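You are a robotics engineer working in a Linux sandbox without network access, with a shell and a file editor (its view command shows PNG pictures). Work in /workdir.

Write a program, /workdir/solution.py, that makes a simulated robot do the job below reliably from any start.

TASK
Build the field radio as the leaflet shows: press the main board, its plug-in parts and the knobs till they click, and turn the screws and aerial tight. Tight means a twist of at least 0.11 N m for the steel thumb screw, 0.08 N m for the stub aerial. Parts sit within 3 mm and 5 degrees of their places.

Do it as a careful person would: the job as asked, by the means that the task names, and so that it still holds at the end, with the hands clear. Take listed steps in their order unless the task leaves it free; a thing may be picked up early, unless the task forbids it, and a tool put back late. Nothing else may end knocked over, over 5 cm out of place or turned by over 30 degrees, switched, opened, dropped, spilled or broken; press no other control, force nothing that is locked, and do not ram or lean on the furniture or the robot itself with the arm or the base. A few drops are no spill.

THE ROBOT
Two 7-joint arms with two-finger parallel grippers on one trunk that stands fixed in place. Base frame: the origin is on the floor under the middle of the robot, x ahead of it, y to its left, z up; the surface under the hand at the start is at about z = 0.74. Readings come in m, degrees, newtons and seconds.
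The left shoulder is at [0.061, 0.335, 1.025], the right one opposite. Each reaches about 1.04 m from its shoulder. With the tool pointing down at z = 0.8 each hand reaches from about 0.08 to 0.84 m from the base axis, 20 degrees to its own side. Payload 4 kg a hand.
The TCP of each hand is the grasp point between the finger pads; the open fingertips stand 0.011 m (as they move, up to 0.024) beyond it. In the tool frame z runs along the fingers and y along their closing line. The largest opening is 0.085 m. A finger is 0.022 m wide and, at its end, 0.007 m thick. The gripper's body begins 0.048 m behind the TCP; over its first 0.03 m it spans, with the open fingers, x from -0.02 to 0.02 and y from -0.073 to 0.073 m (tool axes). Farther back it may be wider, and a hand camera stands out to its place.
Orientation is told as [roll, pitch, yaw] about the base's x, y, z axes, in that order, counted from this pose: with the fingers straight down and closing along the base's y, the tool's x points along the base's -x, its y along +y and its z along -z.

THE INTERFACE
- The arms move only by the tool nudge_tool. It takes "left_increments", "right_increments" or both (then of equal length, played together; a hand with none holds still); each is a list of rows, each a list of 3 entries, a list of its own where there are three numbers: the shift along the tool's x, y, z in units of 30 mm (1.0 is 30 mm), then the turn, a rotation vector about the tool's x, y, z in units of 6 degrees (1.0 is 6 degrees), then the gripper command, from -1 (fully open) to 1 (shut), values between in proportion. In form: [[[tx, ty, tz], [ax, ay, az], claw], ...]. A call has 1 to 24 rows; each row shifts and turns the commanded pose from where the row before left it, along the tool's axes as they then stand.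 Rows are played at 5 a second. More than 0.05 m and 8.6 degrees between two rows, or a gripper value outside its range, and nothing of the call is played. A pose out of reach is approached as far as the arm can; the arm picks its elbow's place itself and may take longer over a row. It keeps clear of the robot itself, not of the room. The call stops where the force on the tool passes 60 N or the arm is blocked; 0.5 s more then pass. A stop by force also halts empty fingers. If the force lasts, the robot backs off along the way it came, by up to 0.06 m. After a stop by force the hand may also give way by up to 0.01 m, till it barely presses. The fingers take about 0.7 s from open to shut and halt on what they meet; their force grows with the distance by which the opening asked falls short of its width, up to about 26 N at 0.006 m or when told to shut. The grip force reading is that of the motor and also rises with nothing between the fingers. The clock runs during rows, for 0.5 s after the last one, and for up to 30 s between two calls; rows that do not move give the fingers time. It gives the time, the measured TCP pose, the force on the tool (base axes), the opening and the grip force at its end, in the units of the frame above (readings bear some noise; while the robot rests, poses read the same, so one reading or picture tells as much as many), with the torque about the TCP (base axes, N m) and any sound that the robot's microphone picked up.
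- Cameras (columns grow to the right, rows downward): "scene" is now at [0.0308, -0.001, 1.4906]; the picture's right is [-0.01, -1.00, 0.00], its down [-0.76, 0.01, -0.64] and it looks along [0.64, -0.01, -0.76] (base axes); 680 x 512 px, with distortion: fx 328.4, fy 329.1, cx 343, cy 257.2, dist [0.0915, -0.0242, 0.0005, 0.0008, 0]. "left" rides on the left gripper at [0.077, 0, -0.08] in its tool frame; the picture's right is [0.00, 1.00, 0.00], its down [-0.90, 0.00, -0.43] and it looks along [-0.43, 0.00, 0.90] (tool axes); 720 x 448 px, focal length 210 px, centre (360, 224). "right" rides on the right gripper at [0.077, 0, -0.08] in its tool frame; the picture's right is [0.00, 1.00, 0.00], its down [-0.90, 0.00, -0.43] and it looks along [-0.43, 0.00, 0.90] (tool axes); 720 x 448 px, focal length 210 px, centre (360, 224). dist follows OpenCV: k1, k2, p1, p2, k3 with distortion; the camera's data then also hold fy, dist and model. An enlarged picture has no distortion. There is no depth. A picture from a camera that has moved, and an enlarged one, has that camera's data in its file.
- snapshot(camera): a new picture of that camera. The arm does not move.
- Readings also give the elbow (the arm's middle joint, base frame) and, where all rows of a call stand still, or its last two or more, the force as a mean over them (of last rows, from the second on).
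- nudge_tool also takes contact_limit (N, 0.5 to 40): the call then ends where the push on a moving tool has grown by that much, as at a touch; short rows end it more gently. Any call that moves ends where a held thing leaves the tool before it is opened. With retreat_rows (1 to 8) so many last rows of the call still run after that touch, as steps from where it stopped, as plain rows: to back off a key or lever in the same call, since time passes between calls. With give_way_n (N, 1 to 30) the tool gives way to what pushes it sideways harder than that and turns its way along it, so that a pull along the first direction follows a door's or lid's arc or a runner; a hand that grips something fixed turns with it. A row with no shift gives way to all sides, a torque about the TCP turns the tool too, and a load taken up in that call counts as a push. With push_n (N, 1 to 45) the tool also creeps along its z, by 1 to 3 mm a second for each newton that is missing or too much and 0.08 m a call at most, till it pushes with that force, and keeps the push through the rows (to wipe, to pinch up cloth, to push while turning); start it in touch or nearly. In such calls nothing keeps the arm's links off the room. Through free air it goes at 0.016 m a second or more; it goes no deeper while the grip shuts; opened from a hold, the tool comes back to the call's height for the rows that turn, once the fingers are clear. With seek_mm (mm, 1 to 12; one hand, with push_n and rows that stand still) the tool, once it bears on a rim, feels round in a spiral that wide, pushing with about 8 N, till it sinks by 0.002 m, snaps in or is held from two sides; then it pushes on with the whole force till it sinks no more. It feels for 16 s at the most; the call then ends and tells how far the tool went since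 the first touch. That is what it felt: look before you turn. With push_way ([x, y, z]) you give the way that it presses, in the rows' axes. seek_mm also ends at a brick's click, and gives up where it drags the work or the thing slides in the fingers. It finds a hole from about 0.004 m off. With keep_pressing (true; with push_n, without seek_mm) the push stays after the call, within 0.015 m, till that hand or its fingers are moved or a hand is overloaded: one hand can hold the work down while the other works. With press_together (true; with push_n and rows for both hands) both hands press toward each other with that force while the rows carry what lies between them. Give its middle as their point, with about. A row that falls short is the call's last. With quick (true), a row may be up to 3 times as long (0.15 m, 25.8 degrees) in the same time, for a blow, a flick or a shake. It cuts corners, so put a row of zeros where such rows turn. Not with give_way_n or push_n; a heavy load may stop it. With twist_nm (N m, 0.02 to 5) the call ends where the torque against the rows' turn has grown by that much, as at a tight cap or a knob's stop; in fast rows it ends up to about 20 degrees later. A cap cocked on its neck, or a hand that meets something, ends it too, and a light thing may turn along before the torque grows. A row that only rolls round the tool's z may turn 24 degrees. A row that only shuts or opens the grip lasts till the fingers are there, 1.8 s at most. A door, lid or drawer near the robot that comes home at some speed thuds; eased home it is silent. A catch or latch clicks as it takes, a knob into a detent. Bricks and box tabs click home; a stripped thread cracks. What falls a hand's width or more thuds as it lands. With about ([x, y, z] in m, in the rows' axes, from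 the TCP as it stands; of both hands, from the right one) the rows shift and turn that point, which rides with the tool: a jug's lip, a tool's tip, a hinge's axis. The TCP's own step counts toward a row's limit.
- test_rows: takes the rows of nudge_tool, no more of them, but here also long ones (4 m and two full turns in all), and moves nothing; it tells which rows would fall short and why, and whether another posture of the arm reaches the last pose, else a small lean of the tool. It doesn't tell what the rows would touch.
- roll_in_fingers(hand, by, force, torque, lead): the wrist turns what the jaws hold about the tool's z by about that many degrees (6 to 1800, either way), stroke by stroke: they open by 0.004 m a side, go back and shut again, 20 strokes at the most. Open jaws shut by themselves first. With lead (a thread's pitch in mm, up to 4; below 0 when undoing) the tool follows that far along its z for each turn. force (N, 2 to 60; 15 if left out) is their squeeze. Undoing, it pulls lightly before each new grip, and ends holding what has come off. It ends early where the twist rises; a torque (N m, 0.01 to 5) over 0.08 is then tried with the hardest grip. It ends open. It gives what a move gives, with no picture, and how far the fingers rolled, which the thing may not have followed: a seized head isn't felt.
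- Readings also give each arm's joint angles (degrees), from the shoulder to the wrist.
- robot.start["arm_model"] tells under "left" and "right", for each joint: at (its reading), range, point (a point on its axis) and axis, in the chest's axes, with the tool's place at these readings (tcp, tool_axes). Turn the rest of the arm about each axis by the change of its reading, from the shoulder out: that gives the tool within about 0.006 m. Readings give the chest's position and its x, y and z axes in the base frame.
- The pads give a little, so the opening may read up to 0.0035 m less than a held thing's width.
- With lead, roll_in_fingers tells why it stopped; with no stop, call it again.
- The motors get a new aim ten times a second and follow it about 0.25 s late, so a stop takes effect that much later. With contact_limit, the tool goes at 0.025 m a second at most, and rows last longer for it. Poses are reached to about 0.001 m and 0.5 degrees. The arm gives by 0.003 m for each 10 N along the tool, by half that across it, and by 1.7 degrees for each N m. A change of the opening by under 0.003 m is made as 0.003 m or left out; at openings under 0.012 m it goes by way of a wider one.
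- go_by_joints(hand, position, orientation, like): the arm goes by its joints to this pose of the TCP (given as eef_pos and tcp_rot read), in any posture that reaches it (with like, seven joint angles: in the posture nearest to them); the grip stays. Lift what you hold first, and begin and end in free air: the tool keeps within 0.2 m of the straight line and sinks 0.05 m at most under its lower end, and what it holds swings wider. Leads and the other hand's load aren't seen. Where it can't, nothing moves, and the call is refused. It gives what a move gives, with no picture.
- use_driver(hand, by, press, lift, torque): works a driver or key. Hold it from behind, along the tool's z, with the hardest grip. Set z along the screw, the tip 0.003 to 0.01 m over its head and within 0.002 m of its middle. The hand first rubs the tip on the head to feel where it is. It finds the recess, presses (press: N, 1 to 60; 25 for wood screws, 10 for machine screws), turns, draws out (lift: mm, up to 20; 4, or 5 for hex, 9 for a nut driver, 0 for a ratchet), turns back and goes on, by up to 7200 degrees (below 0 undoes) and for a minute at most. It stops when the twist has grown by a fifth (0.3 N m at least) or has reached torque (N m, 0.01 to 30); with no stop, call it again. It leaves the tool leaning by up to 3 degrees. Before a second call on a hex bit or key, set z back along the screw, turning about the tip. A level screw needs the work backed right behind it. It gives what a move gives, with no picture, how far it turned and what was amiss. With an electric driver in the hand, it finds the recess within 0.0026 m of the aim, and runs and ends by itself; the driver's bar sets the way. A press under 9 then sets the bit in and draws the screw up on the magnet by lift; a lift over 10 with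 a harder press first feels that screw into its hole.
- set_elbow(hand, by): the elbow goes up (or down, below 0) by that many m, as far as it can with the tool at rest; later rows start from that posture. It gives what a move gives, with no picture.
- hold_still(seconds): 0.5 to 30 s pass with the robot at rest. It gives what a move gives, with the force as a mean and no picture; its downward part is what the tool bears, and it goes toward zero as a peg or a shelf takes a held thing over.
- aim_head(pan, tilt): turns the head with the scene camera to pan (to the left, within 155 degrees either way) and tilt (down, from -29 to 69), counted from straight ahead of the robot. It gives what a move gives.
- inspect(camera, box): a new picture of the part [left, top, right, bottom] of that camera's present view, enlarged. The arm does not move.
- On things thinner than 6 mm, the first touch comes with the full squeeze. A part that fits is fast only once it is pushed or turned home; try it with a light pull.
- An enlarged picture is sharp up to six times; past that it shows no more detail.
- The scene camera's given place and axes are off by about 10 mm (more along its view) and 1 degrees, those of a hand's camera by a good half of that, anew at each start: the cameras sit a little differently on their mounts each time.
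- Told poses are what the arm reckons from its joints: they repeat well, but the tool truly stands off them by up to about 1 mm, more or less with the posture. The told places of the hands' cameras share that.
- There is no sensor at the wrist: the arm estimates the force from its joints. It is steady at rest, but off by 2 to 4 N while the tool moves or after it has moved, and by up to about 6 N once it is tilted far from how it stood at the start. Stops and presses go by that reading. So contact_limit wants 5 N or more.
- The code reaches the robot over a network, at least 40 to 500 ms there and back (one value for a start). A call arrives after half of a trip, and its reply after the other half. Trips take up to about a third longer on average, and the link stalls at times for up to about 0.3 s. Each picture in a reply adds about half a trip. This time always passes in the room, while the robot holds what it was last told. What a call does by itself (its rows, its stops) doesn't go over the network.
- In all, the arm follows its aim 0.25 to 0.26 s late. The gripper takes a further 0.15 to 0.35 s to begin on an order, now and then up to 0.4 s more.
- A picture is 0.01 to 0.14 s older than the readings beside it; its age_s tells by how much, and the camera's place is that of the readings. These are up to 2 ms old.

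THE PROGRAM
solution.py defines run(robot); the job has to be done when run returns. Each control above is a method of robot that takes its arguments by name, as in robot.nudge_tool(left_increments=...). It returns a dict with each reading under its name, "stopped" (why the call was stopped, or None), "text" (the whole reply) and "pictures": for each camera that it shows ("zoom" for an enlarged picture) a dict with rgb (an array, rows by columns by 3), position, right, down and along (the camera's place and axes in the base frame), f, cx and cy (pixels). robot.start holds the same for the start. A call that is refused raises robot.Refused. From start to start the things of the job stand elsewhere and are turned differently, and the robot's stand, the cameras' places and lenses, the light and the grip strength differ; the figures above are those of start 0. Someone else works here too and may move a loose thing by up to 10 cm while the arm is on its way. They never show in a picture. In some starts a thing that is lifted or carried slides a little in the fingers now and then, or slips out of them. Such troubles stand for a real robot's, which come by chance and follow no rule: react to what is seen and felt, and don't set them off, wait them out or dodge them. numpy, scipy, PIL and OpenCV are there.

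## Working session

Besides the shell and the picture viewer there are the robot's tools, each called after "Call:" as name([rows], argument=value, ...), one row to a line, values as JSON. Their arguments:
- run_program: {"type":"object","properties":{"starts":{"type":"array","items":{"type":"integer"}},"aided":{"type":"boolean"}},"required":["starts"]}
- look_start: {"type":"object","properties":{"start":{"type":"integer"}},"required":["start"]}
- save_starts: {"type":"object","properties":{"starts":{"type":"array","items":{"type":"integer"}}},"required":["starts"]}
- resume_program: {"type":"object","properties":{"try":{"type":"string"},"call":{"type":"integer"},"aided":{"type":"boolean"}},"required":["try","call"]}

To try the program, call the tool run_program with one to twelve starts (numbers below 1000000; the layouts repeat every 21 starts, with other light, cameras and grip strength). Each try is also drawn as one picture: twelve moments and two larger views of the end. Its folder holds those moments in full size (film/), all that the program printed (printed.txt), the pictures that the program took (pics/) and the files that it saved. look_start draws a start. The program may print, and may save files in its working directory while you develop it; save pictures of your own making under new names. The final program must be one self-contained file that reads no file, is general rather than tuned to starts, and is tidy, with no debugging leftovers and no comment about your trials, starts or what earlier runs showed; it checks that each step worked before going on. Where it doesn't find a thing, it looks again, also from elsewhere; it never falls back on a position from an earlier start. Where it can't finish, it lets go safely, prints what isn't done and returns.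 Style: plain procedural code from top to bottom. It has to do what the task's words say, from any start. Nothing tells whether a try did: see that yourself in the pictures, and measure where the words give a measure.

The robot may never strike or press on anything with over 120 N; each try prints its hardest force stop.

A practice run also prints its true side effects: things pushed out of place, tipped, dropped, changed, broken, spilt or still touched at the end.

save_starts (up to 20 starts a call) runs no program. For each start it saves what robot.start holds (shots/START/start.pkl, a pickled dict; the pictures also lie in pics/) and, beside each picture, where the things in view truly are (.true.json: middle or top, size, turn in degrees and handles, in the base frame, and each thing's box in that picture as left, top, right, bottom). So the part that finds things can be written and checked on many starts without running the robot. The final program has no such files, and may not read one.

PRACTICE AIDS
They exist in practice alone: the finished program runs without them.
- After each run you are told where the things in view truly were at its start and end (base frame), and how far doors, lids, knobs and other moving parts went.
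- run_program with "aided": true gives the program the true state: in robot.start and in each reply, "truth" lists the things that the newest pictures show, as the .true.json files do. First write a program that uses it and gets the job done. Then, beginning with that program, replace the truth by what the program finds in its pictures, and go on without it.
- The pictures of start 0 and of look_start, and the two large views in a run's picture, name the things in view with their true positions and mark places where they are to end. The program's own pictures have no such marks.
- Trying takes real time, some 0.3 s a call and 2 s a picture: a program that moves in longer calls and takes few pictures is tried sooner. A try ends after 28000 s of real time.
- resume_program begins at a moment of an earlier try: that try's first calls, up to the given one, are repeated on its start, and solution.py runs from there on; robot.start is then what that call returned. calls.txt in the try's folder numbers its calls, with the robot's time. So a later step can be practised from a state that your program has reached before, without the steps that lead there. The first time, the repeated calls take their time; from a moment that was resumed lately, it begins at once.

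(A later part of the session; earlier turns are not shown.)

```bash
cd /workdir && cat src/h_job.py
```

```text
# ---------------------------------------------------------------- looking closely

# From above, only their gold pads tell which way round these keyed modules lie.
PADDED = ('tuner', 'display')


def round_about(point, width):
    return point + box(width, width, -width / 4, width / 4)


def blocked(job, target, sights, *but):
    """Which of these lines of sight from a target are blocked."""
    return clearance(padded(relief_of(job, *but), 5), target + sights[:, None] * np.linspace(0.1, 1, 40)[:, None]) < 0


def stereo_views(job, hand, tool, thing):
    """Two near views of a thing from different sides, with the hand turned as it is at the tool pose."""
    target = middle_of(thing)
    offsets = grid(span(100, 25), span(100, 25), (40, 60, 80, 105, 130))
    tools = pose(offsets) @ tool
    across, down, ahead = apply(inverse(tools @ MOUNT), target).T
    sights = apply(tools, MOUNT[:3, 3]) - target
    cost = (np.linalg.norm(sights, axis=1) / 80 + (angle_between(sights, Z) - 40).clip(0) / 15 + np.linalg.norm(offsets, axis=1) / 200
            + 10 * (np.abs(across / ahead) - 0.7).clip(0) + 10 * (np.abs(down / ahead + 0.35) - 0.3).clip(0)
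            + 2 * blocked(job, target, sights, thing))
    usable = np.flatnonzero(in_reach(hand, tools, 2) & (headroom(job, hand, tools) > 15))
    if len(usable) < 2:
        job['beyond'][hand].append(tool)
        raise Trouble(f'the {hand} hand finds no room to look')
    pairs = cost[usable, None] + 1.2 * cost[usable] - angle_between(sights[usable, None], sights[usable]).clip(max=28) / 6
    views = []
    for i in np.unravel_index(pairs.argmin(), pairs.shape):
        travel(job, hand, tools[usable[i]])
        views.append(picture(job, hand, round_about(target, thing['model']['size'].max() + 25)))
    return views


def stands_up(T):
    return T[2, 2] > 0.94


def rolled_up(kind, T):
    """A round thing that lies on its side, told with its x axis upward."""
    lying = (kind == 'buzzer' or MODELS[kind]['fold'] == ROUND) and abs(T[2, 2]) < 0.94
    return T @ spin(lying * np.degrees(np.arctan2(T[2, 1], T[2, 0])))


def at_rest(job, kind, T):
    """The pose nearest to T in which a thing would lie at rest, in the bar or on the level."""
    m, ups, T = MODELS[kind], ways_to_rest(kind), rolled_up(kind, T)
    for perch in perches(job, kind):
        if apart(m, T, perch) < 7:
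            return perch
    T = about(swing(T[:3, :3] @ ups[(ups @ T[2, :3]).argmax()], Z), apply(T, m['middle'])) @ T
    return shift(z=-clearance(job['ground'], apply(T, m['corners']))) @ T


def fit_lying(job, views, thing):
    """The pose of a loose thing near its noted place, and how sure that is; lying at rest counts in favour of a pose."""
    kind, m, middle = thing['kind'], thing['model'], middle_of(thing)
    free, level = (1, 1, 1, 3, 3, 3), (1.5, 1.5, 0.4, 0.2, 0.2, 4)
    found = [polish(views, m, [thing['pose']], (3, 3, 3, 6, 6, 6))[0], fit_at(job, views, kind, middle)[0]]
    found = [T for T in found if T is not None]
    resting = [at_rest(job, kind, T) for T in [thing['pose'], *found]]
    if kind not in UPRIGHT:
        poses = shift(*middle[:2], job['ground'][cells_of(middle)]) @ laid_down(m, ways_to_rest(kind), 7.5)
        resting += [rolled_up(kind, T) for T in best_of(views, m, poses, grid(span(9, 1.5), span(9, 1.5), [0]), 0.8, 4, 2.5)]
    fits = [(settle(views, m, T, free), 0) for T in found]
    fits += [(settle(views, m, refine(views, m, T, level, (2, 1.2, 0.8)), level), 0.1) for T in resting]
    poses, favour = map(np.array, zip(*fits))
    score = np.mean([[scores([view], m, T[None], grid(span(1, 0.5), span(1, 0.5), [0])).max() for T in poses] for view in views], 0)
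    merit = np.array([support(views, m, T) for T in poses]) + 0.5 * score / max(score.max(), CLEAR[kind])
    DEV['fits'] = [(versus(kind, T), round(float(support(views, m, T)), 2), round(s)) for T, s in zip(poses, score)] #dev
    best = (merit + favour).argmax()
    return poses[best], merit[best]


def pads_shown(views, m, T):
    """How clearly the views show the gold pads of a module where this pose puts them."""
    total = 0
    for view in views:
        gold = np.log(view['image'] + 12) @ np.float32((0, 1.5, -1))
        for dot in m['dots'][~hidden_by(m, m['dots'] + 0.1 * Z, apply(inverse(T), view['pose'][:3, 3]))]:
            middle, ring = (project(view, apply(T, dot + rod(width, 0, 0, sides=12))) for width in (0.8, 2.6))
            if shown(view, ring).all():
                middle, ring = (gold[tuple(uv.round().astype(int).T[::-1])] for uv in (middle, ring))
                total += np.clip((middle.max() - np.median(ring)) / 0.2 - 1, -1, 1)
    return total


def look_closely(job, hand, thing, tool):
    """Measures where a loose thing lies."""
    kind, m, middle, before = thing['kind'], thing['model'], middle_of(thing), thing['pose']
    take_turn(job, hand)
    set_claw(job, hand, 85)
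    views = stereo_views(job, hand, tool, thing)
    T, merit = fit_lying(job, views, thing)
    keep('close', views, kind=kind, T=T, score=merit, before=before) #dev
    log('close', kind, round(merit, 2), 'moved', (apply(T, m['middle']) - middle).round(1), versus(kind, T)) #dev
    if merit < (0.95 if kind in UPRIGHT else 0.75):
        dismiss(job, thing)
        raise Trouble(f'the {kind} is not where it was')
    thing['plug seen'] &= np.linalg.norm(apply(T, m['middle']) - middle) < 4
    if thing['plug seen']:
        T = min(T @ spin(np.arange(0, 360, 2)), key=lambda twin: gap(twin, before)[1])
    elif kind in PADDED:
        ahead = pads_shown(views, m, T) - pads_shown(views, m, T @ spin(180))
        thing['pads read'] = abs(ahead) > 1 or stands_up(T)
        T = T @ spin(180 * (thing['pads read'] and (ahead < 0) != thing['reversed']))
        log('pads', round(float(ahead), 1), thing['reversed'], versus(kind, T)) #dev
    put(thing, rolled_up(kind, T))
    update_relief(job)


def look_at_plug(job, hand, thing):
    """Finds from low views of its square plug how the standing buzzer is turned."""
    m, foot, turns = thing['model'], thing['pose'][:3, 3], spin(np.arange(0, 90, 3))
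    plug, merit = model(m['solids'][:1], 0.4), np.zeros(len(turns))
    sights = np.vstack([apply(spin(np.arange(0, 360, 30)), (distance, 0, distance / 2)) for distance in (150, 190, 240)])
    cost = np.linalg.norm(sights, axis=1) / 60 + 9 * blocked(job, foot, sights, thing)
    for _ in range(3):
        if merit.max() > 1.1 or not (view := look(job, hand, zip(foot + sights, cost), round_about(middle_of(thing), 30))):
            break
        T = refine([view], m, thing['pose'], (1, 1, 0.5, 1, 1, 1), (1.2, 0.8, 0.5))
        view['screens'] = [(model(m['solids'][1:]), T)]
        shares = np.array([support([view], plug, twin, 0.35) for twin in T @ turns])
        merit += shares + 0.5 * (np.roll(shares, 1) + np.roll(shares, -1))
        cost += 3 * (angle_between(sights, view['pose'][:3, 3] - foot) < 35)
        keep('plug', [view], kind='buzzer', T=T) #dev
        log('plug', merit.round(2), versus('buzzer', thing['pose'] @ turns[merit.argmax()])) #dev
    thing['plug seen'] = True
    put(thing, thing['pose'] @ turns[merit.argmax()])


def fit_held(view, m, held):
    """How a thing sits between the fingers, by a view in the tool's frame.

    One view tells little of depth, so the likelier mishaps are preferred: none, or a slide downward.
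    """
    pinch = (fingertip(view['opening']) - 4) * Z
    sight, down = unit(np.array([pinch - view['pose'][:3, 3], -view['tool'][2, :3]]) * (1, 0, 1))
    aside = np.cross(Y, sight)
    reaches = (2, 1.2, 0.7, 0.5) if m['size'].max() > 100 else (1, 0.6, 0.4)
    mishaps = np.r_[grid([0], span(3.6, 1.2)), grid(np.arange(2.5, 11, 1.5), [0])]
    fits, merit = [], []
    for slide, step in mishaps:
        start = pose(slide * down + step * aside) @ held
        fits.append(refine([view], m, start, (0.6, 0.4, 0.12, 1, 0.5, 1), reaches, np.c_[aside, Y, sight]))
        off = np.linalg.norm((apply(fits[-1] @ inverse(held), pinch) - pinch - slide * down) * (1, 0, 1))
        odds = 0.04 * off ** 2 / (1 + off / 2) + 0.07 * (slide > 0) + 0.004 * slide
        merit.append(support([view], m, fits[-1], 0.4) - odds)
    DEV['held'] = mishaps[np.argmax(merit)], round(merit[3], 2), round(max(merit), 2) #dev
    return fits[np.argmax(merit)] if max(merit) > 0.15 else held


def measure_held(job, hand):
    thing, held = job['held'][hand]
    m = thing['model']
    view = picture(job, hand, round_about(apply(tool_of(job, hand) @ held, m['middle']), m['size'].max() + 8))
    view['pose'] = inverse(view['tool']) @ view['pose']
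    view['screens'] = [(job['radio'], inverse(view['tool']) @ case_of(job)['pose'])]
    job['held'][hand] = thing, fit_held(view, m, held)
    keep('held', [view], kind=thing['kind'], T=job['held'][hand][1], before=held) #dev
    log('held', thing['kind'], *DEV['held'], six_of(job['held'][hand][1] @ inverse(held), apply(held, m['middle'])), versus(thing['kind'], view['tool'] @ job['held'][hand][1])) #dev
    check_hold(job, hand)


def followed(job, views, m, T):
    """Where a thing stands now that stood on the mat at T; None if the views don't show it."""
    for view in views:
        if view['load']:
            blank(view, view['load'][0]['model']['solids'], view['tool'] @ view['load'][1], 4)
    spread = (1.5, 1.5, 1, 0.3, 0.3, 0.7)
    T = shift(*T[:2, 3], job['mat'][2, 3]) @ spin(rotvec_of(T)[2])
    fit = settle(views, m, best_fit(views, m, [T, refine(views, m, T, spread, (3, 2, 1.5))], spread), spread)
    if support(views, m, fit) < 0.5:
        far = best_fit(views, m, best_of(views, m, T @ spin(span(6, 1.5)), grid(span(15, 1), span(15, 1), [0]), 1, 4, 2), spread)
        fit = far if support(views, m, far) > support(views, m, fit) + 0.15 else fit
    keep('followed', views, kind='bar' if m is MODELS['bar'] else 'radio', T=fit, before=T, parts=[(t['kind'], t['seat']) for t in fitted(job)]) #dev
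    log('bar' if m is MODELS['bar'] else 'radio', round(support(views, m, fit), 2), six_of(fit @ inverse(T), T[:3, 3]), 'at', fit[:3, 3].round(1)) #dev
    return fit if support(views, m, fit) > 0.25 else None


def measure_base(job, base, views):
    """Finds anew where the bar stands, or the case with all that is fitted to it."""
    if base['kind'] == 'bar':
        T = followed(job, views, base['model'], base['pose'])
        if T is None:
            lose(base, middle_of(base))
            raise Trouble('the bar is not where it was')
        put(base, T)
    elif (T := followed(job, views, job['radio'], base['pose'])) is not None:
        for thing in fitted(job):
            put(thing, T @ thing['seat'])
    update_relief(job)


# ---------------------------------------------------------------- taking and putting down

def above_by(job, hand, tool):
    return tool_of(job, hand)[2, 3] - tool[2, 3]


def sink(job, hand, tool, limit):
    """Moves over a pose and then straight down to it, ready to stop at a touch; tells how far it fell short.

    A long way down is aimed anew near its end if the arm has strayed, as it may when stretched out.
    """
    for goal in [shift(z=9) @ tool] * int(above_by(job, hand, tool) > 18) + [tool]:
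        over = shift(z=above_by(job, hand, goal) - 2) @ goal
        if play(job, hand, np.concatenate([straight(tool_of(job, hand), over), straight(over, goal, 4)]), contact_limit=limit)['stopped']:
            break
        if goal is not tool and gap(tool_of(job, hand), goal)[0] < 1.3:
            job['tool'][hand] = goal
    return above_by(job, hand, tool)


def lower(job, hand, tool, limit):
    height = np.clip(-headroom(job, hand, tool), 20, 60)
    travel(job, hand, shift(z=height) @ tool)
    return sink(job, hand, tool, limit)


def rise(job, hand, height=40):
    play(job, hand, drawn_in(hand, straight(tool_of(job, hand), shift(z=height) @ tool_of(job, hand), 12)))


def press(job, hand, force, **options):
    """Pushes down; a hard push is aimed a little inward, since the arm gives outward."""
    tool = tool_of(job, hand)
    way = unit(-Z - 0.15 * (force > 12) * unit(arm_of(hand, tool) * (1, 1, 0)))
    stay(job, hand, 8, push_n=force, push_way=(way @ tool[:3, :3]).tolist(), **options)


def shove(job, thing, plan):
    """Pushes a thing that can't be pinched where it lies."""
    hand, stroke = plan['hand'], plan['stroke']
    forget_setbacks(job)
    if stroke is None:
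        raise Trouble(f"there is no way to take hold of the {thing['kind']}")
    take_turn(job, hand)
    set_claw(job, hand, 0)
    if lower(job, hand, plan['tool'], 8) < 3:
        move(job, hand, pose(stroke) @ plan['tool'], 3, contact_limit=8)
        put(thing, pose(SHOVE * unit(stroke)) @ thing['pose'])
        update_relief(job)
    rise(job, hand)


def pick_up(job, thing, seats):
    """Takes hold of a thing with a grip that serves to bring it nearer to a seat."""
    kind, plan = thing['kind'], plan_for(job, thing, seats)
    for _ in range(4):
        hand = plan['hand']
        look_closely(job, hand, thing, plan['tool'])
        if (seat := seat_under(job, thing, seats)) is not None:
            return seat_in(job, thing, seat)
        if kind == 'buzzer' and stands_up(thing['pose']) and not thing['plug seen']:
            look_at_plug(job, hand, thing)
            plan = plan_for(job, thing, seats)
            continue
        plan = plan_for(job, thing, seats, hand)
        if plan['hand'] == hand and gap(plan['tool'], tool_of(job, hand))[1] < 40:
            break
    if 'stroke' in plan:
        return shove(job, thing, plan)
    hand, opening = plan['hand'], plan['width'] + plan['spare']
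    take_turn(job, hand)
    set_claw(job, hand, opening)
    short = lower(job, hand, plan['tool'], 10)
    if short < 2:
        grip(job, hand, 0)
    log('pick', kind, hand, 'short', round(short, 1), 'width', plan['width'], round(opening_of(job, hand), 1), 'lean', lean_of(plan['tool']).round(), 'spare', plan['spare'], 'off', six_of(inverse(plan['tool']) @ tool_of(job, hand), np.zeros(3))) #dev
    if short >= 2 or abs(opening_of(job, hand) - plan['width'] + 1) > (10 if plan['rough'] else 4):
        grip(job, hand, opening)
        rise(job, hand)
        thing['misses'] += 1
        job['beyond'][hand] += [plan['tool']] * (thing['misses'] > 1)
        raise Trouble(f'the fingers missed the {kind}')
    thing['taken at'] = tool_of(job, hand)
    off = about(inverse(thing['taken at']) @ plan['start'] @ plan['grip'], -20 * Z)
    job['held'][hand] = thing, about(step_of(np.r_[off[:3, 3], rotvec_of(off)] * (1, 0, 1, 0, 1, 0)), 20 * Z) @ inverse(plan['grip'])
    put(thing, None)
    update_relief(job)
    rise(job, hand, 35)
    measure_held(job, hand)
    if plan['rough']:
        set_down(job, hand, plan['goal'])


def let_go(job, hand):
    thing, held = job['held'][hand]
    put(thing, tool_of(job, hand) @ held)
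    job['held'][hand] = None
    update_relief(job)
    grip(job, hand, opening_of(job, hand) + TIGHT)
    rise(job, hand)


def line_up(job, hand, base, seat):
< truncated lines 303-319 >
...6) - 1
    log('FEED', job['held'][hand][0]['kind'], 'short', round(short, 1), 'rim', rim, 'lean', lean_of(home).round(), 'off', (tool_of(job, hand) - home)[:2, 3].round(1)) #dev
    if rim - 1.5 < short < rim + 3:
        press(job, hand, 10, seek_mm=3)
        log('SOUGHT', 'short', round(above_by(job, hand, home), 1), 'off', (tool_of(job, hand) - home)[:2, 3].round(1)) #dev
        aside = np.linalg.norm((tool_of(job, hand) - home)[:2, 3])
        return job['click'] or aside < 5 and above_by(job, hand, home) < max(short - 1.5, rim - 0.7)
    return short < rim


def set_down(job, hand, place):
    """Puts the held thing on the mat, or a screw into the bar."""
    kind = job['held'][hand][0]['kind']
    if kind == 'screw' and stands_up(place):
        bar = named(job, 'bar')[0]
        landed = feed_in(job, hand, line_up(job, hand, bar, inverse(bar['pose']) @ place), 9)
    else:
        travel(job, hand, shift(z=25) @ place @ inverse(job['held'][hand][1]))
        measure_held(job, hand)
        short = sink(job, hand, shift(z=-2) @ place @ inverse(job['held'][hand][1]), 5) - 2
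        log('set down, short', round(short, 1)) #dev
        landed = short < 6 + 4 * len(job['spoilt'])
    if not landed:
        rise(job, hand)
        job['spoilt'].append(place[:3, 3])
        raise Trouble(f'the {kind} could not be put down there')
    let_go(job, hand)


def put_aside(job, hand):
    """Puts the held thing on the handiest free place, or else back where it was taken from."""
    thing, held = job['held'][hand]
    places = resting_places(job, thing)
    tools = places @ inverse(held)
    cost = strain(job, hand, tools) + np.linalg.norm(tools[:, :3, 3] - tool_of(job, hand)[:3, 3], axis=1) / 500
    i = np.isfinite(cost)
    cost[i] += crowding(room_round(job, thing), tools[i], np.full(i.sum(), round(opening_of(job, hand))), False)
    if np.isfinite(cost).any():
        return set_down(job, hand, places[cost.argmin()])
    lower(job, hand, thing['taken at'], 5)
    let_go(job, hand)


# ---------------------------------------------------------------- the leaflet's steps

# In the leaflet's order: each part's seats in the case, and how far above them the rim of its opening would stop it.
BOARD, LID = shift(*BOARD_AT, 10.3), shift(z=32)
SEATS = {'board': [BOARD],
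         'processor': [BOARD @ shift(-18, 0, 2.6)], 'tuner': [BOARD @ shift(-52, 0, 2.6)], 'display': [BOARD @ shift(56, 0, 2.6)],
         'crystal': [BOARD @ shift(5, 0, 2.6)], 'buzzer': [BOARD @ shift(25, 0, 2.6)],
         'battery': [shift(*BAY_AT, 4)], 'shield': [BOARD @ shift(-52, 0, 1.6)],
         'lid': [LID],
         'screw': [LID @ shift(x, y, -2) for x, y in CORNERS],
         'knob': [LID @ shift(x, y, 9.5) for x, y in SHAFTS],
         'aerial': [LID @ shift(*STUD_AT, 10)]}
RIMS = {'board': 4.5, 'battery': 6.8, 'shield': 3.9, 'lid': 4, 'screw': 8.7, 'knob': 9.5}
SILENT = ('battery', 'lid')
# These are pushed home with the fingertips, since a grip can't push them hard or squarely enough.
BROAD = ('processor', 'tuner', 'display', 'shield')
# The degrees that each thread takes at least; a twist that rises sooner is tried again with a straighter grip.
THREADS = {'screw': 1950, 'aerial': 1350}
PRESS_AT = {'board': (5, 0, 9.6), 'processor': (0, 3, 11), 'lid': (-5, 10, 37)}


def case_of(job):
    return named(job, 'case')[0]


def free_seats(job, kind):
    """All the poses in which a part of this kind may still be fitted."""
    taken = [thing['seat'] for thing in named(job, kind) if thing['seat'] is not None]
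    seats = [seat for seat in SEATS[kind] if all(gap(seat, other)[0] > 1 for other in taken)]
    return np.concatenate([twins_of(MODELS[kind], case_of(job)['pose'] @ seat) for seat in seats])


def on_show(job):
    """The fitted things that the lid doesn't hide."""
    closed = any(thing['kind'] == 'lid' for thing in fitted(job))
    return [thing for thing in fitted(job) if not closed or thing['kind'] in ('case', 'lid', 'screw', 'knob', 'aerial')]


def update_radio(job):
    job['radio'] = model([carried(s, thing['seat']) for thing in on_show(job) for s in thing['model']['solids']], 2)
    update_relief(job)


def seat_in(job, thing, seat):
    thing['seat'] = seat
    put(thing, case_of(job)['pose'] @ seat)
    update_radio(job)


def seat_under(job, thing, seats):
    """That one of the seats, in the case's frame, in which a thing stands already; or None."""
    seat = seats[apart({**thing['model'], 'fold': 1}, thing['pose'], seats).argmin()]
    x, y, z = apply(inverse(seat), thing['pose'][:3, 3])
    if np.hypot(x, y) < 2 and z < (7.5 if thing['kind'] in TORQUES else 2) and gap(seat, thing['pose'])[1] < 12:
        return inverse(case_of(job)['pose']) @ seat


def unseat(job, thing):
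    thing.update({'seat': None, 'fast': False, 'plug seen': False})
    update_radio(job)
    raise Trouble(f"the {thing['kind']} is not in its place")


def sits_right(job, views, thing):
    """Whether the views show a fitted thing all the way down in its seat."""
    m, screens = thing['model'], [(other['model'], other['pose']) for other in on_show(job) if other is not thing]
    views = [{**view, 'screens': screens} for view in views]
    fits = [refine(views, m, shift(z=z) @ thing['pose'], (0.6, 0.6, 1, 2, 2, 2), (1, 0.7, 0.5)) for z in (0, 2.5, 5, 7.5)]
    merit = np.array([support(views, m, T) for T in fits]) - (0, 0.05, 0.05, 0.05)
    log('sits', thing['kind'], merit.round(2), six_of(fits[merit.argmax()] @ inverse(thing['pose']), middle_of(thing)), versus(thing['kind'], thing['pose'])) #dev
    return merit.max() > 0.3 and apart(m, thing['pose'], fits[merit.argmax()]) < 2


def confirm(job, hand, thing):
    views = [picture(job, hand, round_about(middle_of(thing), max(100, thing['model']['size'].max() + 30)))]
    measure_base(job, case_of(job), views)
    thing['fast'] = sits_right(job, views, thing)


def review(job):
    """Looks the radio over from two sides; what doesn't seem to sit right will be pressed or turned again."""
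    case = case_of(job)
    middle, points = case['pose'][:3, 3], apply(case['pose'], box(230, 130, 0, 60))
    hand = 'left' if middle[1] > 0 else 'right'
    views = [look(job, hand, [(middle + (-back, side * away, 210), 0) for back in (60, 120) for away in (60, 110)], points) for side in (-1, 1)]
    views = [view for view in views if view]
    if views:
        measure_base(job, case, views)
        hidden = ['case'] + ['tuner'] * bool(named(job, 'shield')[0]['fast'])
        for thing in on_show(job):
            thing['fast'] &= thing['kind'] in hidden or sits_right(job, views, thing)


def turn_tight(job, hand, thing):
    """Rolls a screw or the aerial in the fingers till the twist is reached, and leaves it."""
    kind, (middle, _, width, _) = thing['kind'], PINCHES[thing['kind']][0]
    for _ in range(9):
        text = call(job, 'roll_in_fingers', hand=hand, by=540, torque=TORQUES[kind], lead=1.0)['text']
        thing['rolled'] += sum(map(float, re.findall(r'fingers rolled: ([\d.]+)', text)))
        tight = 'rose to the torque' in text
        log('ROLLED', kind, 'axis off', (apply(tool_of(job, hand), (fingertip(width) - 5) * Z) - apply(thing['pose'], middle)).round(1), 'lean', lean_of(tool_of(job, hand)).round(1)) #dev
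        tight = tight or DEV.get('quick', lambda job, thing: False)(job, thing) #dev
        if tight or 'nothing' in text:
            break
        set_claw(job, hand, width + ROOMY)
        move(job, hand, pose(apply(thing['pose'], middle), tool_of(job, hand)[:3, :3]) @ shift(z=5 - fingertip(width)), contact_limit=10)
    grip(job, hand, 85 if kind == 'aerial' else width + ROOMY)
    rise(job, hand, 80 if kind == 'aerial' else 40)
    if not tight:
        unseat(job, thing)


def back_out(job, hand, home):
    """Withdraws a thing that did not go in; every other time, a keyed one is taken to be the wrong way round."""
    thing, held = job['held'][hand]
    rise(job, hand)
    thing['misfits'] += 1
    if thing['kind'] in PADDED and thing['misfits'] % 2 == 0:
        thing['reversed'] ^= thing['pads read']
        job['held'][hand] = thing, held @ spin(180)
    if thing['misfits'] % 3 == 0:
        job['beyond'][hand] += [home] * (thing['misfits'] > 3)
        thing['plug seen'] = False
        raise Trouble(f"the {thing['kind']} did not go in")


def insert(job, hand, goal):
    """Fits the held thing into its seat."""
    thing, case = job['held'][hand][0], case_of(job)
    kind, seat = thing['kind'], inverse(case['pose']) @ goal
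    home = line_up(job, hand, case, seat)
    checkpoint(job, 'lined up ' + kind) #dev
    if not feed_in(job, hand, home, RIMS.get(kind, 7)):
        return back_out(job, hand, home)
    press(job, hand, 5 if kind in TORQUES else 12 if kind in SILENT else 20)
    if not job['click'] and kind not in (*TORQUES, *SILENT, *BROAD):
        press(job, hand, 28)
    short = above_by(job, hand, home)
    log('PRESSED', kind, job['click'], 'short', round(short, 1)) #dev
    if not job['click'] and not -5 < short < (9 if kind in TORQUES else 5.6):
        return back_out(job, hand, home)
    if kind in TORQUES:
        job['held'][hand], thing['rolled'] = None, 0
        seat_in(job, thing, seat)
        turn_tight(job, hand, thing)
        home_already = thing['rolled'] > THREADS[kind]
    else:
        let_go(job, hand)
        seat_in(job, thing, seat)
        thing['clicked'] = job['click']
        home_already = short < 2 and (thing['clicked'] or kind in SILENT) and kind not in BROAD
    if home_already:
        confirm(job, hand, thing)


def handiest(job, tools, extra):
    """Of these tool poses, leaned at need, the one that either hand takes most easily."""
    options = [(hand, leaned(hand, tools)) for hand in HANDS]
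    costs = np.array([strain(job, hand, poses) + lean_of(poses) / 4 + extra(poses) for hand, poses in options])
    h, i = np.unravel_index(costs.argmin(), costs.shape)
    if not np.isfinite(costs[h, i]):
        raise Trouble('no hand gets there')
    return HANDS[h], options[h][1][i]


def come_over(job, hand, tool, opening):
    """Brings the empty hand above a pose at the radio and looks; gives that pose as the radio now stands."""
    case = case_of(job)
    local = inverse(case['pose']) @ tool
    take_turn(job, hand)
    set_claw(job, hand, opening)
    travel(job, hand, shift(z=45) @ tool)
    measure_base(job, case, [picture(job, hand, round_about(apply(tool, 24 * Z), 110))])
    return case['pose'] @ local


def secure(job, thing):
    """Turns a fitted thing tight once more, or presses it home with the fingertips and feels how high it stands."""
    kind, upright = thing['kind'], spin(np.arange(0, 360, 15)) @ DOWN
    if kind in TORQUES:
        middle, _, width, _ = PINCHES[kind][0]
        hand, tool = handiest(job, pose(apply(thing['pose'], middle)) @ upright @ shift(z=5 - fingertip(width)), lambda poses: 0)
        tool = come_over(job, hand, tool, 85 if kind == 'aerial' else width + ROOMY)
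        if sink(job, hand, tool, 10) > 4:
            rise(job, hand)
            unseat(job, thing)
        turn_tight(job, hand, thing)
    else:
        tips, top = gripper_points(0)[0], apply(thing['pose'], PRESS_AT.get(kind, thing['model']['size'] * Z))
        relief = relief_of(job)
        hand, tool = handiest(job, pose(top) @ upright @ shift(z=-fingertip(0)), lambda poses: -clearance(padded(relief, 1), apply(poses, tips)))
        tool = come_over(job, hand, shift(z=-clearance(relief, apply(tool, tips))) @ tool, 0)
        job['click'] = thing['clicked'] or kind in SILENT
        if sink(job, hand, shift(z=-5) @ tool, 6) > 1:
            press(job, hand, 15 if kind in SILENT else 34)
            if not job['click']:
                press(job, hand, 42)
        thing['clicked'] = job['click']
        height = above_by(job, hand, tool)
        log('FELT', kind, job['click'], round(height, 1), versus(kind, thing['pose'])) #dev
        rise(job, hand)
        if not thing['clicked']:
            confirm(job, hand, thing)
        if not (-3.5 < height < 2 and (thing['clicked'] or thing['fast'])):
            unseat(job, thing)
    thing['fast'] = True


def work_left(job):
    """The kinds of part, in the leaflet's order, that are not all fast yet."""
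    return [kind for kind in SEATS if sum(thing['fast'] for thing in named(job, kind)) < len(SEATS[kind])]


def hand_with(job, thing):
    return next((hand for hand in HANDS if job['held'][hand] and job['held'][hand][0] is thing), None)


def advance(job, kind):
    """Does the next bit of work on the parts of one kind."""
    things = [thing for thing in named(job, kind) if not thing['fast'] and (thing['pose'] is not None or hand_with(job, thing))]
    if not any(hand_with(job, thing) for thing in things):
        free_hands(job)
        if kind == 'screw' and missing(job, 'bar'):
            return search(job, 'bar')
        if strayed(job, kind) or not things:
            return search(job, kind)
    thing = min(things, key=lambda thing: (not hand_with(job, thing), thing['seat'] is None, thing['troubles'], 'taken at' not in thing))
    job['at work'], hand = thing, hand_with(job, thing)
    if thing['seat'] is not None:
        secure(job, thing)
    elif hand:
        plan = plan_for(job, thing, free_seats(job, kind), hand)
        (insert if plan['seated'] else set_down)(job, hand, plan['goal'])
    else:
        pick_up(job, thing, free_seats(job, kind))
    if thing['fast']:
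        forget_setbacks(job)
        if kind in ('shield', 'aerial') and kind not in job['reviewed']:
            job['reviewed'].append(kind)
            review(job)


def free_hands(job):
    for hand in HANDS:
        if job['held'][hand]:
            put_aside(job, hand)


def attempt(step, job, *arguments):
    """Tells whether a step went through."""
    try:
        step(job, *arguments)
    except Trouble as trouble:
        print(f'Trouble: {trouble}.')
        log('TROUBLE', trouble) #dev
        update_relief(job)
        return False
    return True


def build(job):
    steps = dict.fromkeys(SEATS, 0)
    while (kinds := work_left(job)) and steps[kinds[0]] < 25 + 12 * len(SEATS[kinds[0]]) and job['vain searches'] < 8:
        steps[kinds[0]] += 1
        job['at work'] = None
        checkpoint(job, kinds[0]) #dev
        if not attempt(advance, job, kinds[0]):
            attempt(free_hands, job)
            if thing := job['at work']:
                thing['troubles'] += 1
                if thing['troubles'] % 4 == 0 and thing['pose'] is not None and thing['seat'] is None:
                    dismiss(job, thing)


def finish(job):
    any(attempt(free_hands, job) for _ in range(4))
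    for hand in HANDS:
        attempt(park, job, hand)
    print(f"Not done: {', '.join(work_left(job))}." if work_left(job) else 'The radio is built.')


def run(robot):
    job = new_job(robot)
    if any(attempt(survey, job) for _ in range(3)):
        build(job)
    finish(job)
```

```bash
cd /workdir && cat src/f_scene.py
```

```text
# ---------------------------------------------------------------- finding the things

HOLDERS = [f'{kind} holder' for kind in ('tuner', 'processor', 'display', 'crystal', 'buzzer')]
COUNTS = {'screw': 4, 'knob': 3}
PLATES = ['lid', 'board']
UPRIGHT = ['case', 'bar'] + PLATES + HOLDERS

# Things are sought group by group, the most striking first; each shows itself by these materials, over this width.
GROUPS = [{'lid': (['olive'], 150)}, {'board': (['green'], 90)}, {'bar': (['black'], 120)},
          {'battery': (['orange', 'corners'], 45), 'display': (['screen', 'purple'], 35), 'processor': (['blue'], 35), 'tuner': (['red'], 30)},
          dict.fromkeys(HOLDERS, (['black', 'corners'], 22)), dict.fromkeys(['knob', 'buzzer', 'aerial'], (['black', 'corners'], 22)),
          {'shield': (['metal', 'corners'], 40), 'screw': (['metal', 'corners'], 22), 'crystal': (['metal', 'corners'], 22)}]
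SIGNS = {'case': (['olive'], 150), **{kind: signs for group in GROUPS for kind, signs in group.items()}}

# What each thing scores in clear view.
CLEAR = {'case': 700, 'lid': 600, 'board': 330, 'bar': 350, 'battery': 200, 'display': 190, 'processor': 190, 'tuner': 130, 'knob': 160,
         'buzzer': 95, 'aerial': 150, 'shield': 180, 'screw': 125, 'crystal': 75, **dict.fromkeys(HOLDERS, 180)}


def halved(plan):
    return plan[::2, ::2]


def doubled(plan):
    return cv2.resize(plan, PLAN_SIZE[::-1], interpolation=cv2.INTER_NEAREST)


def find_mat(views):
    """Roughly where the mat lies, or None."""
    blue = np.uint8(plan_view(views, 'mat', TABLE + 12) > 0.3)
    blue = cv2.morphologyEx(cv2.morphologyEx(blue, cv2.MORPH_OPEN, np.ones((3, 3))), cv2.MORPH_CLOSE, np.ones((25, 25)))
    outlines = cv2.findContours(blue, cv2.RETR_EXTERNAL, cv2.CHAIN_APPROX_SIMPLE)[0]
    if not outlines:
        return None
    corners = PLAN_CORNER + 2 * cv2.boxPoints(cv2.minAreaRect(max(outlines, key=cv2.contourArea)))[:, ::-1]
    short, long = sorted(np.diff(corners[:3], axis=0), key=np.linalg.norm)
    if np.abs(np.linalg.norm([long, short], axis=1) - MODELS['mat']['size'][:2]).max() > 50:
        return None
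    return shift(*corners.mean(0), TABLE + 12) @ spin(np.degrees(np.arctan2(long[1], long[0])) % 180 - 180)


def lay_ground(job, views, mat):
    """The table with the mat on it; wherever else the table isn't seen behind the mat's front edge, something tall is assumed."""
    ground = np.full(PLAN_SIZE, mat[2, 3] - 12, np.float32)
    cells, heights = imprint(MODELS['mat'], mat)
    ground[cells] = heights
    wood = cv2.morphologyEx(np.uint8(cv2.blur(plan_view(views, 'wood', TABLE), (3, 3)) > 0.02), cv2.MORPH_OPEN, np.ones((4, 4)))
    table = cv2.morphologyEx(wood | halved(padded(ground, 12) > mat[2, 3] - 6), cv2.MORPH_CLOSE, np.ones((3, 31)))
    table |= cv2.erode(cv2.dilate(table, np.ones((33, 33))), np.ones((65, 65)))
    job['bench'] = doubled(table) > 0
    job['bare mat'] = doubled(cv2.medianBlur(np.uint8(plan_view(views, 'mat', mat[2, 3]) > 0.2), 5)) > 0
    ground[~job['bench'] & (np.arange(PLAN_SIZE[0])[:, None] > cells[0].min() + 50)] += 300
    job['ground'], job['mat'] = ground, mat
    update_relief(job)


def spots_for(job, views, kind, count, on_top=False):
    """Places on the bench, or on top of the large things, that look as if this kind of thing might lie there."""
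    materials, width = SIGNS[kind]
    level = job['mat'][2, 3] + (20 if kind in ['case'] + PLATES else 8)
    area = (job['bench'] | np.roll(job['bench'], -10, 0)) & (padded(relief_of(job) - job['ground'], 1) < 1)
    if on_top:
        tops = relief_with(job, bases(job))
        area = padded(tops - job['ground'], 100 if kind in PLATES else 15) > 1
        level = np.median(tops[area & job['bench']]) + 8
    plan = np.mean([plan_view(views, name, level, 0) for name in materials], 0) * halved(area)
    return [np.r_[PLAN_CORNER + 2 * cell, level] for cell in peaks(plan, width / 2, count, 0.08)]


def fit_at(job, views, kind, spot):
    """The way a thing of this kind would best lie near a spot, with its score."""
    m, seen = MODELS[kind], views_of(views, spot, 4 if kind in ['bar'] + PLATES else 2)
    if len(seen) < min(1 if job['vain searches'] else 2, len(views)):
        return None, -np.inf
    poses = attitudes(m, kind in UPRIGHT)
    floors = relief_with(job, bases(job))[cells_of(spot + grid(span(20, 5), span(20, 5), [0]))]
    floors = np.r_[floors[floors < TABLE + 100], [TABLE] * bool(floors.max() >= TABLE + 100)]
    if m['size'][0] > 100:
        poses = shift(*spot[:2], min(floors.max(), job['mat'][2, 3]) + 10 * (kind in PLATES)) @ poses
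        fits = [home_in(seen, m, best_of(seen, m, poses, grid(span(40, 5), span(40, 5), [0]), 4, 1, 0)[0], 14)]
        if kind in PLATES and fits[0][1] < CLEAR[kind] and (job['searches'] or named(job, kind)):
            fits.append(find_tipped(seen, m, np.r_[spot[:2], job['mat'][2, 3] + m['size'][2] / 2 + 26]))
        return max(fits, key=lambda fit: fit[1])
    around = span(max(9, 0.36 * m['size'].max()), 3)
    levels = 6 * np.unique(np.round(np.r_[floors - floors.min(), 6] / 6))
    if kind in UPRIGHT:
        rough = best_of(seen, m, shift(*spot[:2], job['mat'][2, 3]) @ poses, grid(around, around, [0]), 1.5, 8, 2.5)
        return polish(seen, m, rough, (3, 3, 1, 1, 1, 8))
    rough = best_of(seen, m, shift(*spot[:2], floors.min()) @ poses, grid(around, around, levels), 1.5, 8, 2.5)
    poses = (rough[:, None] @ about(turn(grid(*[span(9, 9)] * 3)), m['middle'])).reshape(-1, 4, 4)
    return polish(seen, m, best_of(seen, m, poses, grid(*[span(3, 1.5)] * 3), 0.8, 5, 1.5), (3, 3, 3, 10, 10, 10))


def perches(job, kind):
    """The poses in which screws stand in the bar."""
    bars = [thing for thing in standing(job) if thing['kind'] == 'bar' and kind == 'screw']
    return [bar['pose'] @ shift(x, 0, 3) for bar in bars for x in BAR_HOLES]


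def unlikely(job, kind, T):
    """Whether a thing at this pose would share its room with another one, or was looked for there in vain."""
    m = MODELS[kind]
    points, middle = apply(T, m['faces'][:, 0]), apply(T, m['middle'])
    if kind not in PLATES and clearance(job['ground'], points) < -100:
        return True
    for thing in standing(job):
        other, local = thing['model'], apply(inverse(thing['pose']), points)
        if np.linalg.norm(middle_of(thing) - middle) < np.linalg.norm(other['size'] + m['size']) / 2:
            large = other['size'].max() > 100
            if np.mean(inside(other, local, 0.3) if large else depth_in(planes_of(ConvexHull(other['corners'])), local) > -0.5) > 0.2:
                return True
    return any(kind == other and np.linalg.norm(middle - place) < 10 for other, place in job['mistaken'])


def lost(job, kind):
    held = [load[0] for load in job['held'].values() if load]
    return [thing for thing in named(job, kind) if thing['pose'] is None and not any(thing is other for other in held)]


def strayed(job, kind):
    """The lost things that haven't been looked for where they were last seen."""
    return [thing for thing in lost(job, kind) if thing['last seen'] is not None]


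def missing(job, kind):
    return COUNTS.get(kind, 1) - len(named(job, kind)) + len(lost(job, kind))


def note(job, kind, T):
    if not lost(job, kind):
        job['things'].append(new_thing(kind, None))
    thing = lost(job, kind)[0]
    put(thing, T)
    return thing


def without(views, things):
    """Copies of the views in which these things and the fingers tell nothing."""
    views = [dict(view) for view in views]
    for view in views:
        mask_fingers(view)
        for thing in things:
            blank(view, thing['model']['solids'], thing['pose'])
    return views


def locate(job, views, passes):
    """Finds in the views those things whose places aren't known.

    Each pass has the least share of a clear score that it accepts, how many spots more it tries, and whether it looks on top of things.
    """
    fits, plain = {}, without(views, [])
    for least, spare, on_top in passes:
        views = without(views, standing(job, *bases(job) * on_top))
        for group in GROUPS:
            kinds = [kind for kind in group if missing(job, kind) and (kind in SEATS or not on_top)]
            found = []
            for kind in kinds:
                alike = sum(missing(job, other) for other in kinds if SIGNS[other] == SIGNS[kind])
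                for spot in spots_for(job, views, kind, alike + alike // 2 + spare, on_top):
                    if (kind, *spot) not in fits:
                        fits[kind, *spot] = fit_at(job, views, kind, spot)
                    found.append((*fits[kind, *spot], kind))
                found += [(*polish(seen, MODELS[kind], [T], (1, 1, 1, 1, 1, 1)), kind)
                          for T in perches(job, kind) if (seen := views_of(plain, T[:3, 3]))]
            for T, score, kind in sorted(found, key=lambda item: -item[1] / CLEAR[item[2]]):
                if score > least * CLEAR[kind] and missing(job, kind) and not unlikely(job, kind, T):
                    note(job, kind, T)
                    log('located', kind, round(score), apply(T, MODELS[kind]['middle']).round(), round(float(angle_between(T[:3, 2], Z))), on_top) #dev
                    for view in views:
                        blank(view, MODELS[kind]['solids'], T)
            job['dbg'] = job.get('dbg', []) + found #dev
    update_relief(job)


# ---------------------------------------------------------------- calibrating the hand cameras on the case

MOUNT_SPREAD = np.array([4, 4, 7, 0.5, 0.5, 0.5])
ARM_SPREAD = np.array([0.3, 0.3, 0.3, 0.05, 0.05, 0.05])
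CASE_POINTS = box(200, 100, 3, 36)
PAD_POINTS = box(22, 85, -20, 8)


def remounted(view, error):
    return {**view, 'pose': view['tool'] @ MOUNT @ error}


def sighting(view, T, points):
    """Where a view shows these points of a fitted model, and how finely."""
    return project(view, apply(T, points)), scale_at(view, T[:3, 3])


def mount_from(views, sightings, case, fingers=None):
    """The camera's mounting error and the case's pose that agree best with the sightings of the case and the pads."""
    def misfit(x):
        error, T, slips = step_of(x[:6]), case @ step_of(x[6:12]), x[12:].reshape(-1, 6)
        parts = [x[:6] / MOUNT_SPREAD, [(T[2, 3] - TABLE - 12) / 3], T[:2, 2] / 0.002, np.ravel(slips / ARM_SPREAD)]
        for view, slip, (uv, scale) in zip(views, slips, sightings):
            truly = remounted({**view, 'tool': view['tool'] @ step_of(slip)}, error)
            parts.append(np.ravel(project(truly, apply(T, CASE_POINTS)) - uv) / scale / 0.25)
        if fingers:
            view, (uv, scale) = fingers
            parts.append(np.ravel(project(remounted(view, error), apply(view['tool'], PAD_POINTS)) - uv) / scale / 0.2)
        return np.concatenate(parts)

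    x = least_squares(misfit, np.zeros(12 + 6 * len(views)), loss='soft_l1').x
    return step_of(x[:6]), case @ step_of(x[6:12])


def fit_pads(view):
    view = {**view, 'mask': np.zeros_like(view['mask'])}
    pads, tool = model(pad_solids(view['opening'])), view['tool']
    ray = unit(tool[:3, 3] - view['pose'][:3, 3])
    poses = (pose(np.outer(span(4.5, 0.75), ray))[:, None] @ tool @ spin(span(1.5, 0.5))).reshape(-1, 4, 4)
    rough = best_of([view], pads, poses, grid(span(4, 0.5), span(4, 0.5), [0]) @ view['pose'][:3, :3].T, 0.4, 5, 0.8)
    return view, sighting(view, best_fit([view], pads, [tool, *rough], (1, 1, 1, 0.5, 0.5, 0.5), (0.6, 0.4, 0.4)), PAD_POINTS)


def calibrate(views, fingers, case):
    """The mounting error of a hand's camera and the pose of the case, from views of the case and one of the open pads."""
    m, spread = MODELS['case'], (2, 2, 3, 1, 1, 1)
    fits = [settle([view], m, home_in([view], m, case, 28)[0], spread) for view in views]
    sightings = [sighting(view, T, CASE_POINTS) for view, T in zip(views, fits)]
    error, case = mount_from(views, sightings, case)
    for _ in range(2):
        pads = fit_pads(remounted(fingers, error))
        moved = [remounted(view, error) for view in views]
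        fits = [best_fit([new], m, [case, new['pose'] @ inverse(old['pose']) @ T], spread) for old, new, T in zip(views, moved, fits)]
        views = moved
        error, case = mount_from(views, [sighting(view, T, CASE_POINTS) for view, T in zip(views, fits)], case, pads)
    log('calibrated', [round(support([remounted(view, error)], m, case, 0.4), 2) for view in views], [round(support([view], m, T, 0.4), 2) for view, T in zip(views, fits)]) #dev
    return error, case


# ---------------------------------------------------------------- the survey

def wide_picture(job, hand, shot=None):
    shot = shot or call(job, 'snapshot', camera=hand)['pictures'][hand]
    return view_of(job, hand, shot, np.r_[camera_pose(shot)[:2, 3], TABLE])


def aim(job, hand, eye, tilt, yaw=180):
    """Puts the camera at the eye, with the fingers turned by a yaw and pointing ahead by some tilt."""
    axes = turn((0, -tilt, 0)) @ spin(yaw) @ DOWN
    take_turn(job, hand)
    set_claw(job, hand, 85)
    travel(job, hand, pose(eye - apply(axes, MOUNT[:3, 3])) @ axes)


def find_case(job):
    """Maps the bench and finds the case on it, roughly."""
    views = [wide_picture(job, hand, job['now'].get('pictures', {}).get(hand)) for hand in HANDS]
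    for side in (100, 300, 0, None):
        mat = find_mat(views)
        if mat is not None:
            lay_ground(job, views, mat)
            fits = [fit_at(job, [view], 'case', spot) for view in views for spot in spots_for(job, [view], 'case', 3)]
            T, score = max(fits, key=lambda fit: fit[1], default=(None, 0))
            keep('find_case', views, fits=fits) #dev
            if score > 0.55 * CLEAR['case']:
                return views, T
        if side is None:
            raise Trouble('the case is not to be seen')
        views = []
        for hand in HANDS:
            aim(job, hand, (520, SIDE[hand] * side, 1150), 35)
            views.append(wide_picture(job, hand))


def calibrate_on(job, hand, case):
    """Learns how a hand's camera is mounted by viewing the case from three sides; gives the case's pose."""
    middle, points = case[:3, 3], apply(case, box(230, 130, 0, 40))
    eyes = [(middle + apply(spin(way), (away, 0, 215)), away / 100) for way in range(0, 360, 45) for away in (90, 160, 240)]
    before = look(job, hand, eyes, points, 100)
    aim(job, hand, middle + (-90, 50 * SIDE[hand], 260), 20)
    front, fingers = picture(job, hand, points), picture(job, hand, apply(tool_of(job, hand), box(30, 110, -35, 20)))
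    views = [view for view in (front, before, look(job, hand, eyes, points, -100)) if view]
    case = max((home_in([front], MODELS['case'], case @ spin(way), 28) for way in (0, 180)), key=lambda fit: fit[1])[0]
    job['lens'][hand]['error'], case = calibrate(views, fingers, case)
    keep('calibrate', views + [fingers], case=case, error=job['lens'][hand]['error']) #dev
    return case


def strips(job, hand, middle=0.0, width=1000.0):
    """Close views, from two sides, of that part of a band across the bench which lies on the hand's side."""
    x, y, z = job['mat'][:3, 3]
    views = []
    for ahead, tilt, stagger, order in ((-150, 0, 0.5, 1), (65, 15, 0, -1)):
        lanes = y + 185 * (np.arange(-3, 4) + (stagger + 0.3 * job['searches']) % 1)
        lanes = lanes[(np.abs(lanes - y - middle) < width / 2) & ((lanes > 0) == (hand == 'left'))]
        for lane in sorted(lanes, key=lambda lane: order * abs(lane)):
            aim(job, hand, (x + ahead, lane + 40 * SIDE[hand], z + 285), tilt, -90 * SIDE[hand])
            views += [picture(job, hand, (x, lane, z) + box(250, 205, 0, 0, half)) for half in (-105, 115)]
    return views


def survey(job):
    job['things'].clear()
    wide, rough = find_case(job)
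    case = note(job, 'case', rough)
    job['ground'] = np.maximum(job['ground'], TABLE + 90)
    update_relief(job)
    views = []
    for hand in HANDS:
        put(case, calibrate_on(job, hand, case['pose']))
        wide = [remounted(view, job['lens'][view['hand']]['error']) for view in wide] + [wide_picture(job, hand)]
        views += strips(job, hand)
    level = case['pose'][2, 3]
    mat = home_in(wide[-2:], MODELS['mat'], pose((*job['mat'][:2, 3], level), job['mat'][:3, :3]), 14)[0]
    lay_ground(job, wide + views, shift(*mat[:2, 3], level) @ spin(rotvec_of(mat)[2]))
    case['seat'], job['radio'] = pose(), case['model']
    locate(job, views, [(0.6, 4, False), (0.45, 8, False), (0.3, 8, False)])
    keep('survey', wide + views, mat=job['mat'], case=case['pose']) #dev


def search(job, kind):
    """Looks for a missing thing round where it was last seen, or else all over the bench.

    After two searches in vain all the small things are sought afresh, in case one was taken for another.
    """
    count, band, afresh = missing(job, kind), (0, 1150), job['vain searches'] > 1
    passes = [(0.6, 4, False), (0.45, 8, False), (0.55, 10, True), (0.3, 8, False), (0.35, 16, True)]
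    for thing in strayed(job, kind)[:1]:
        band, passes, afresh, thing['last seen'] = (thing['last seen'][1] - job['mat'][1, 3], 400), passes[:3], False, None
    job['searches'] += 1
    views = [view for hand in HANDS for view in strips(job, hand, *band)]
    keep('search', views, kind=kind, state=state_of(job)) #dev
    if afresh:
        job['mistaken'].clear()
        for thing in standing(job, *bases(job)):
            lose(thing, None)
    locate(job, views, passes)
    job['vain searches'] = (job['vain searches'] + 1) * (missing(job, kind) >= count)
    if job['vain searches']:
        raise Trouble(f'the {kind} is not to be seen')
```

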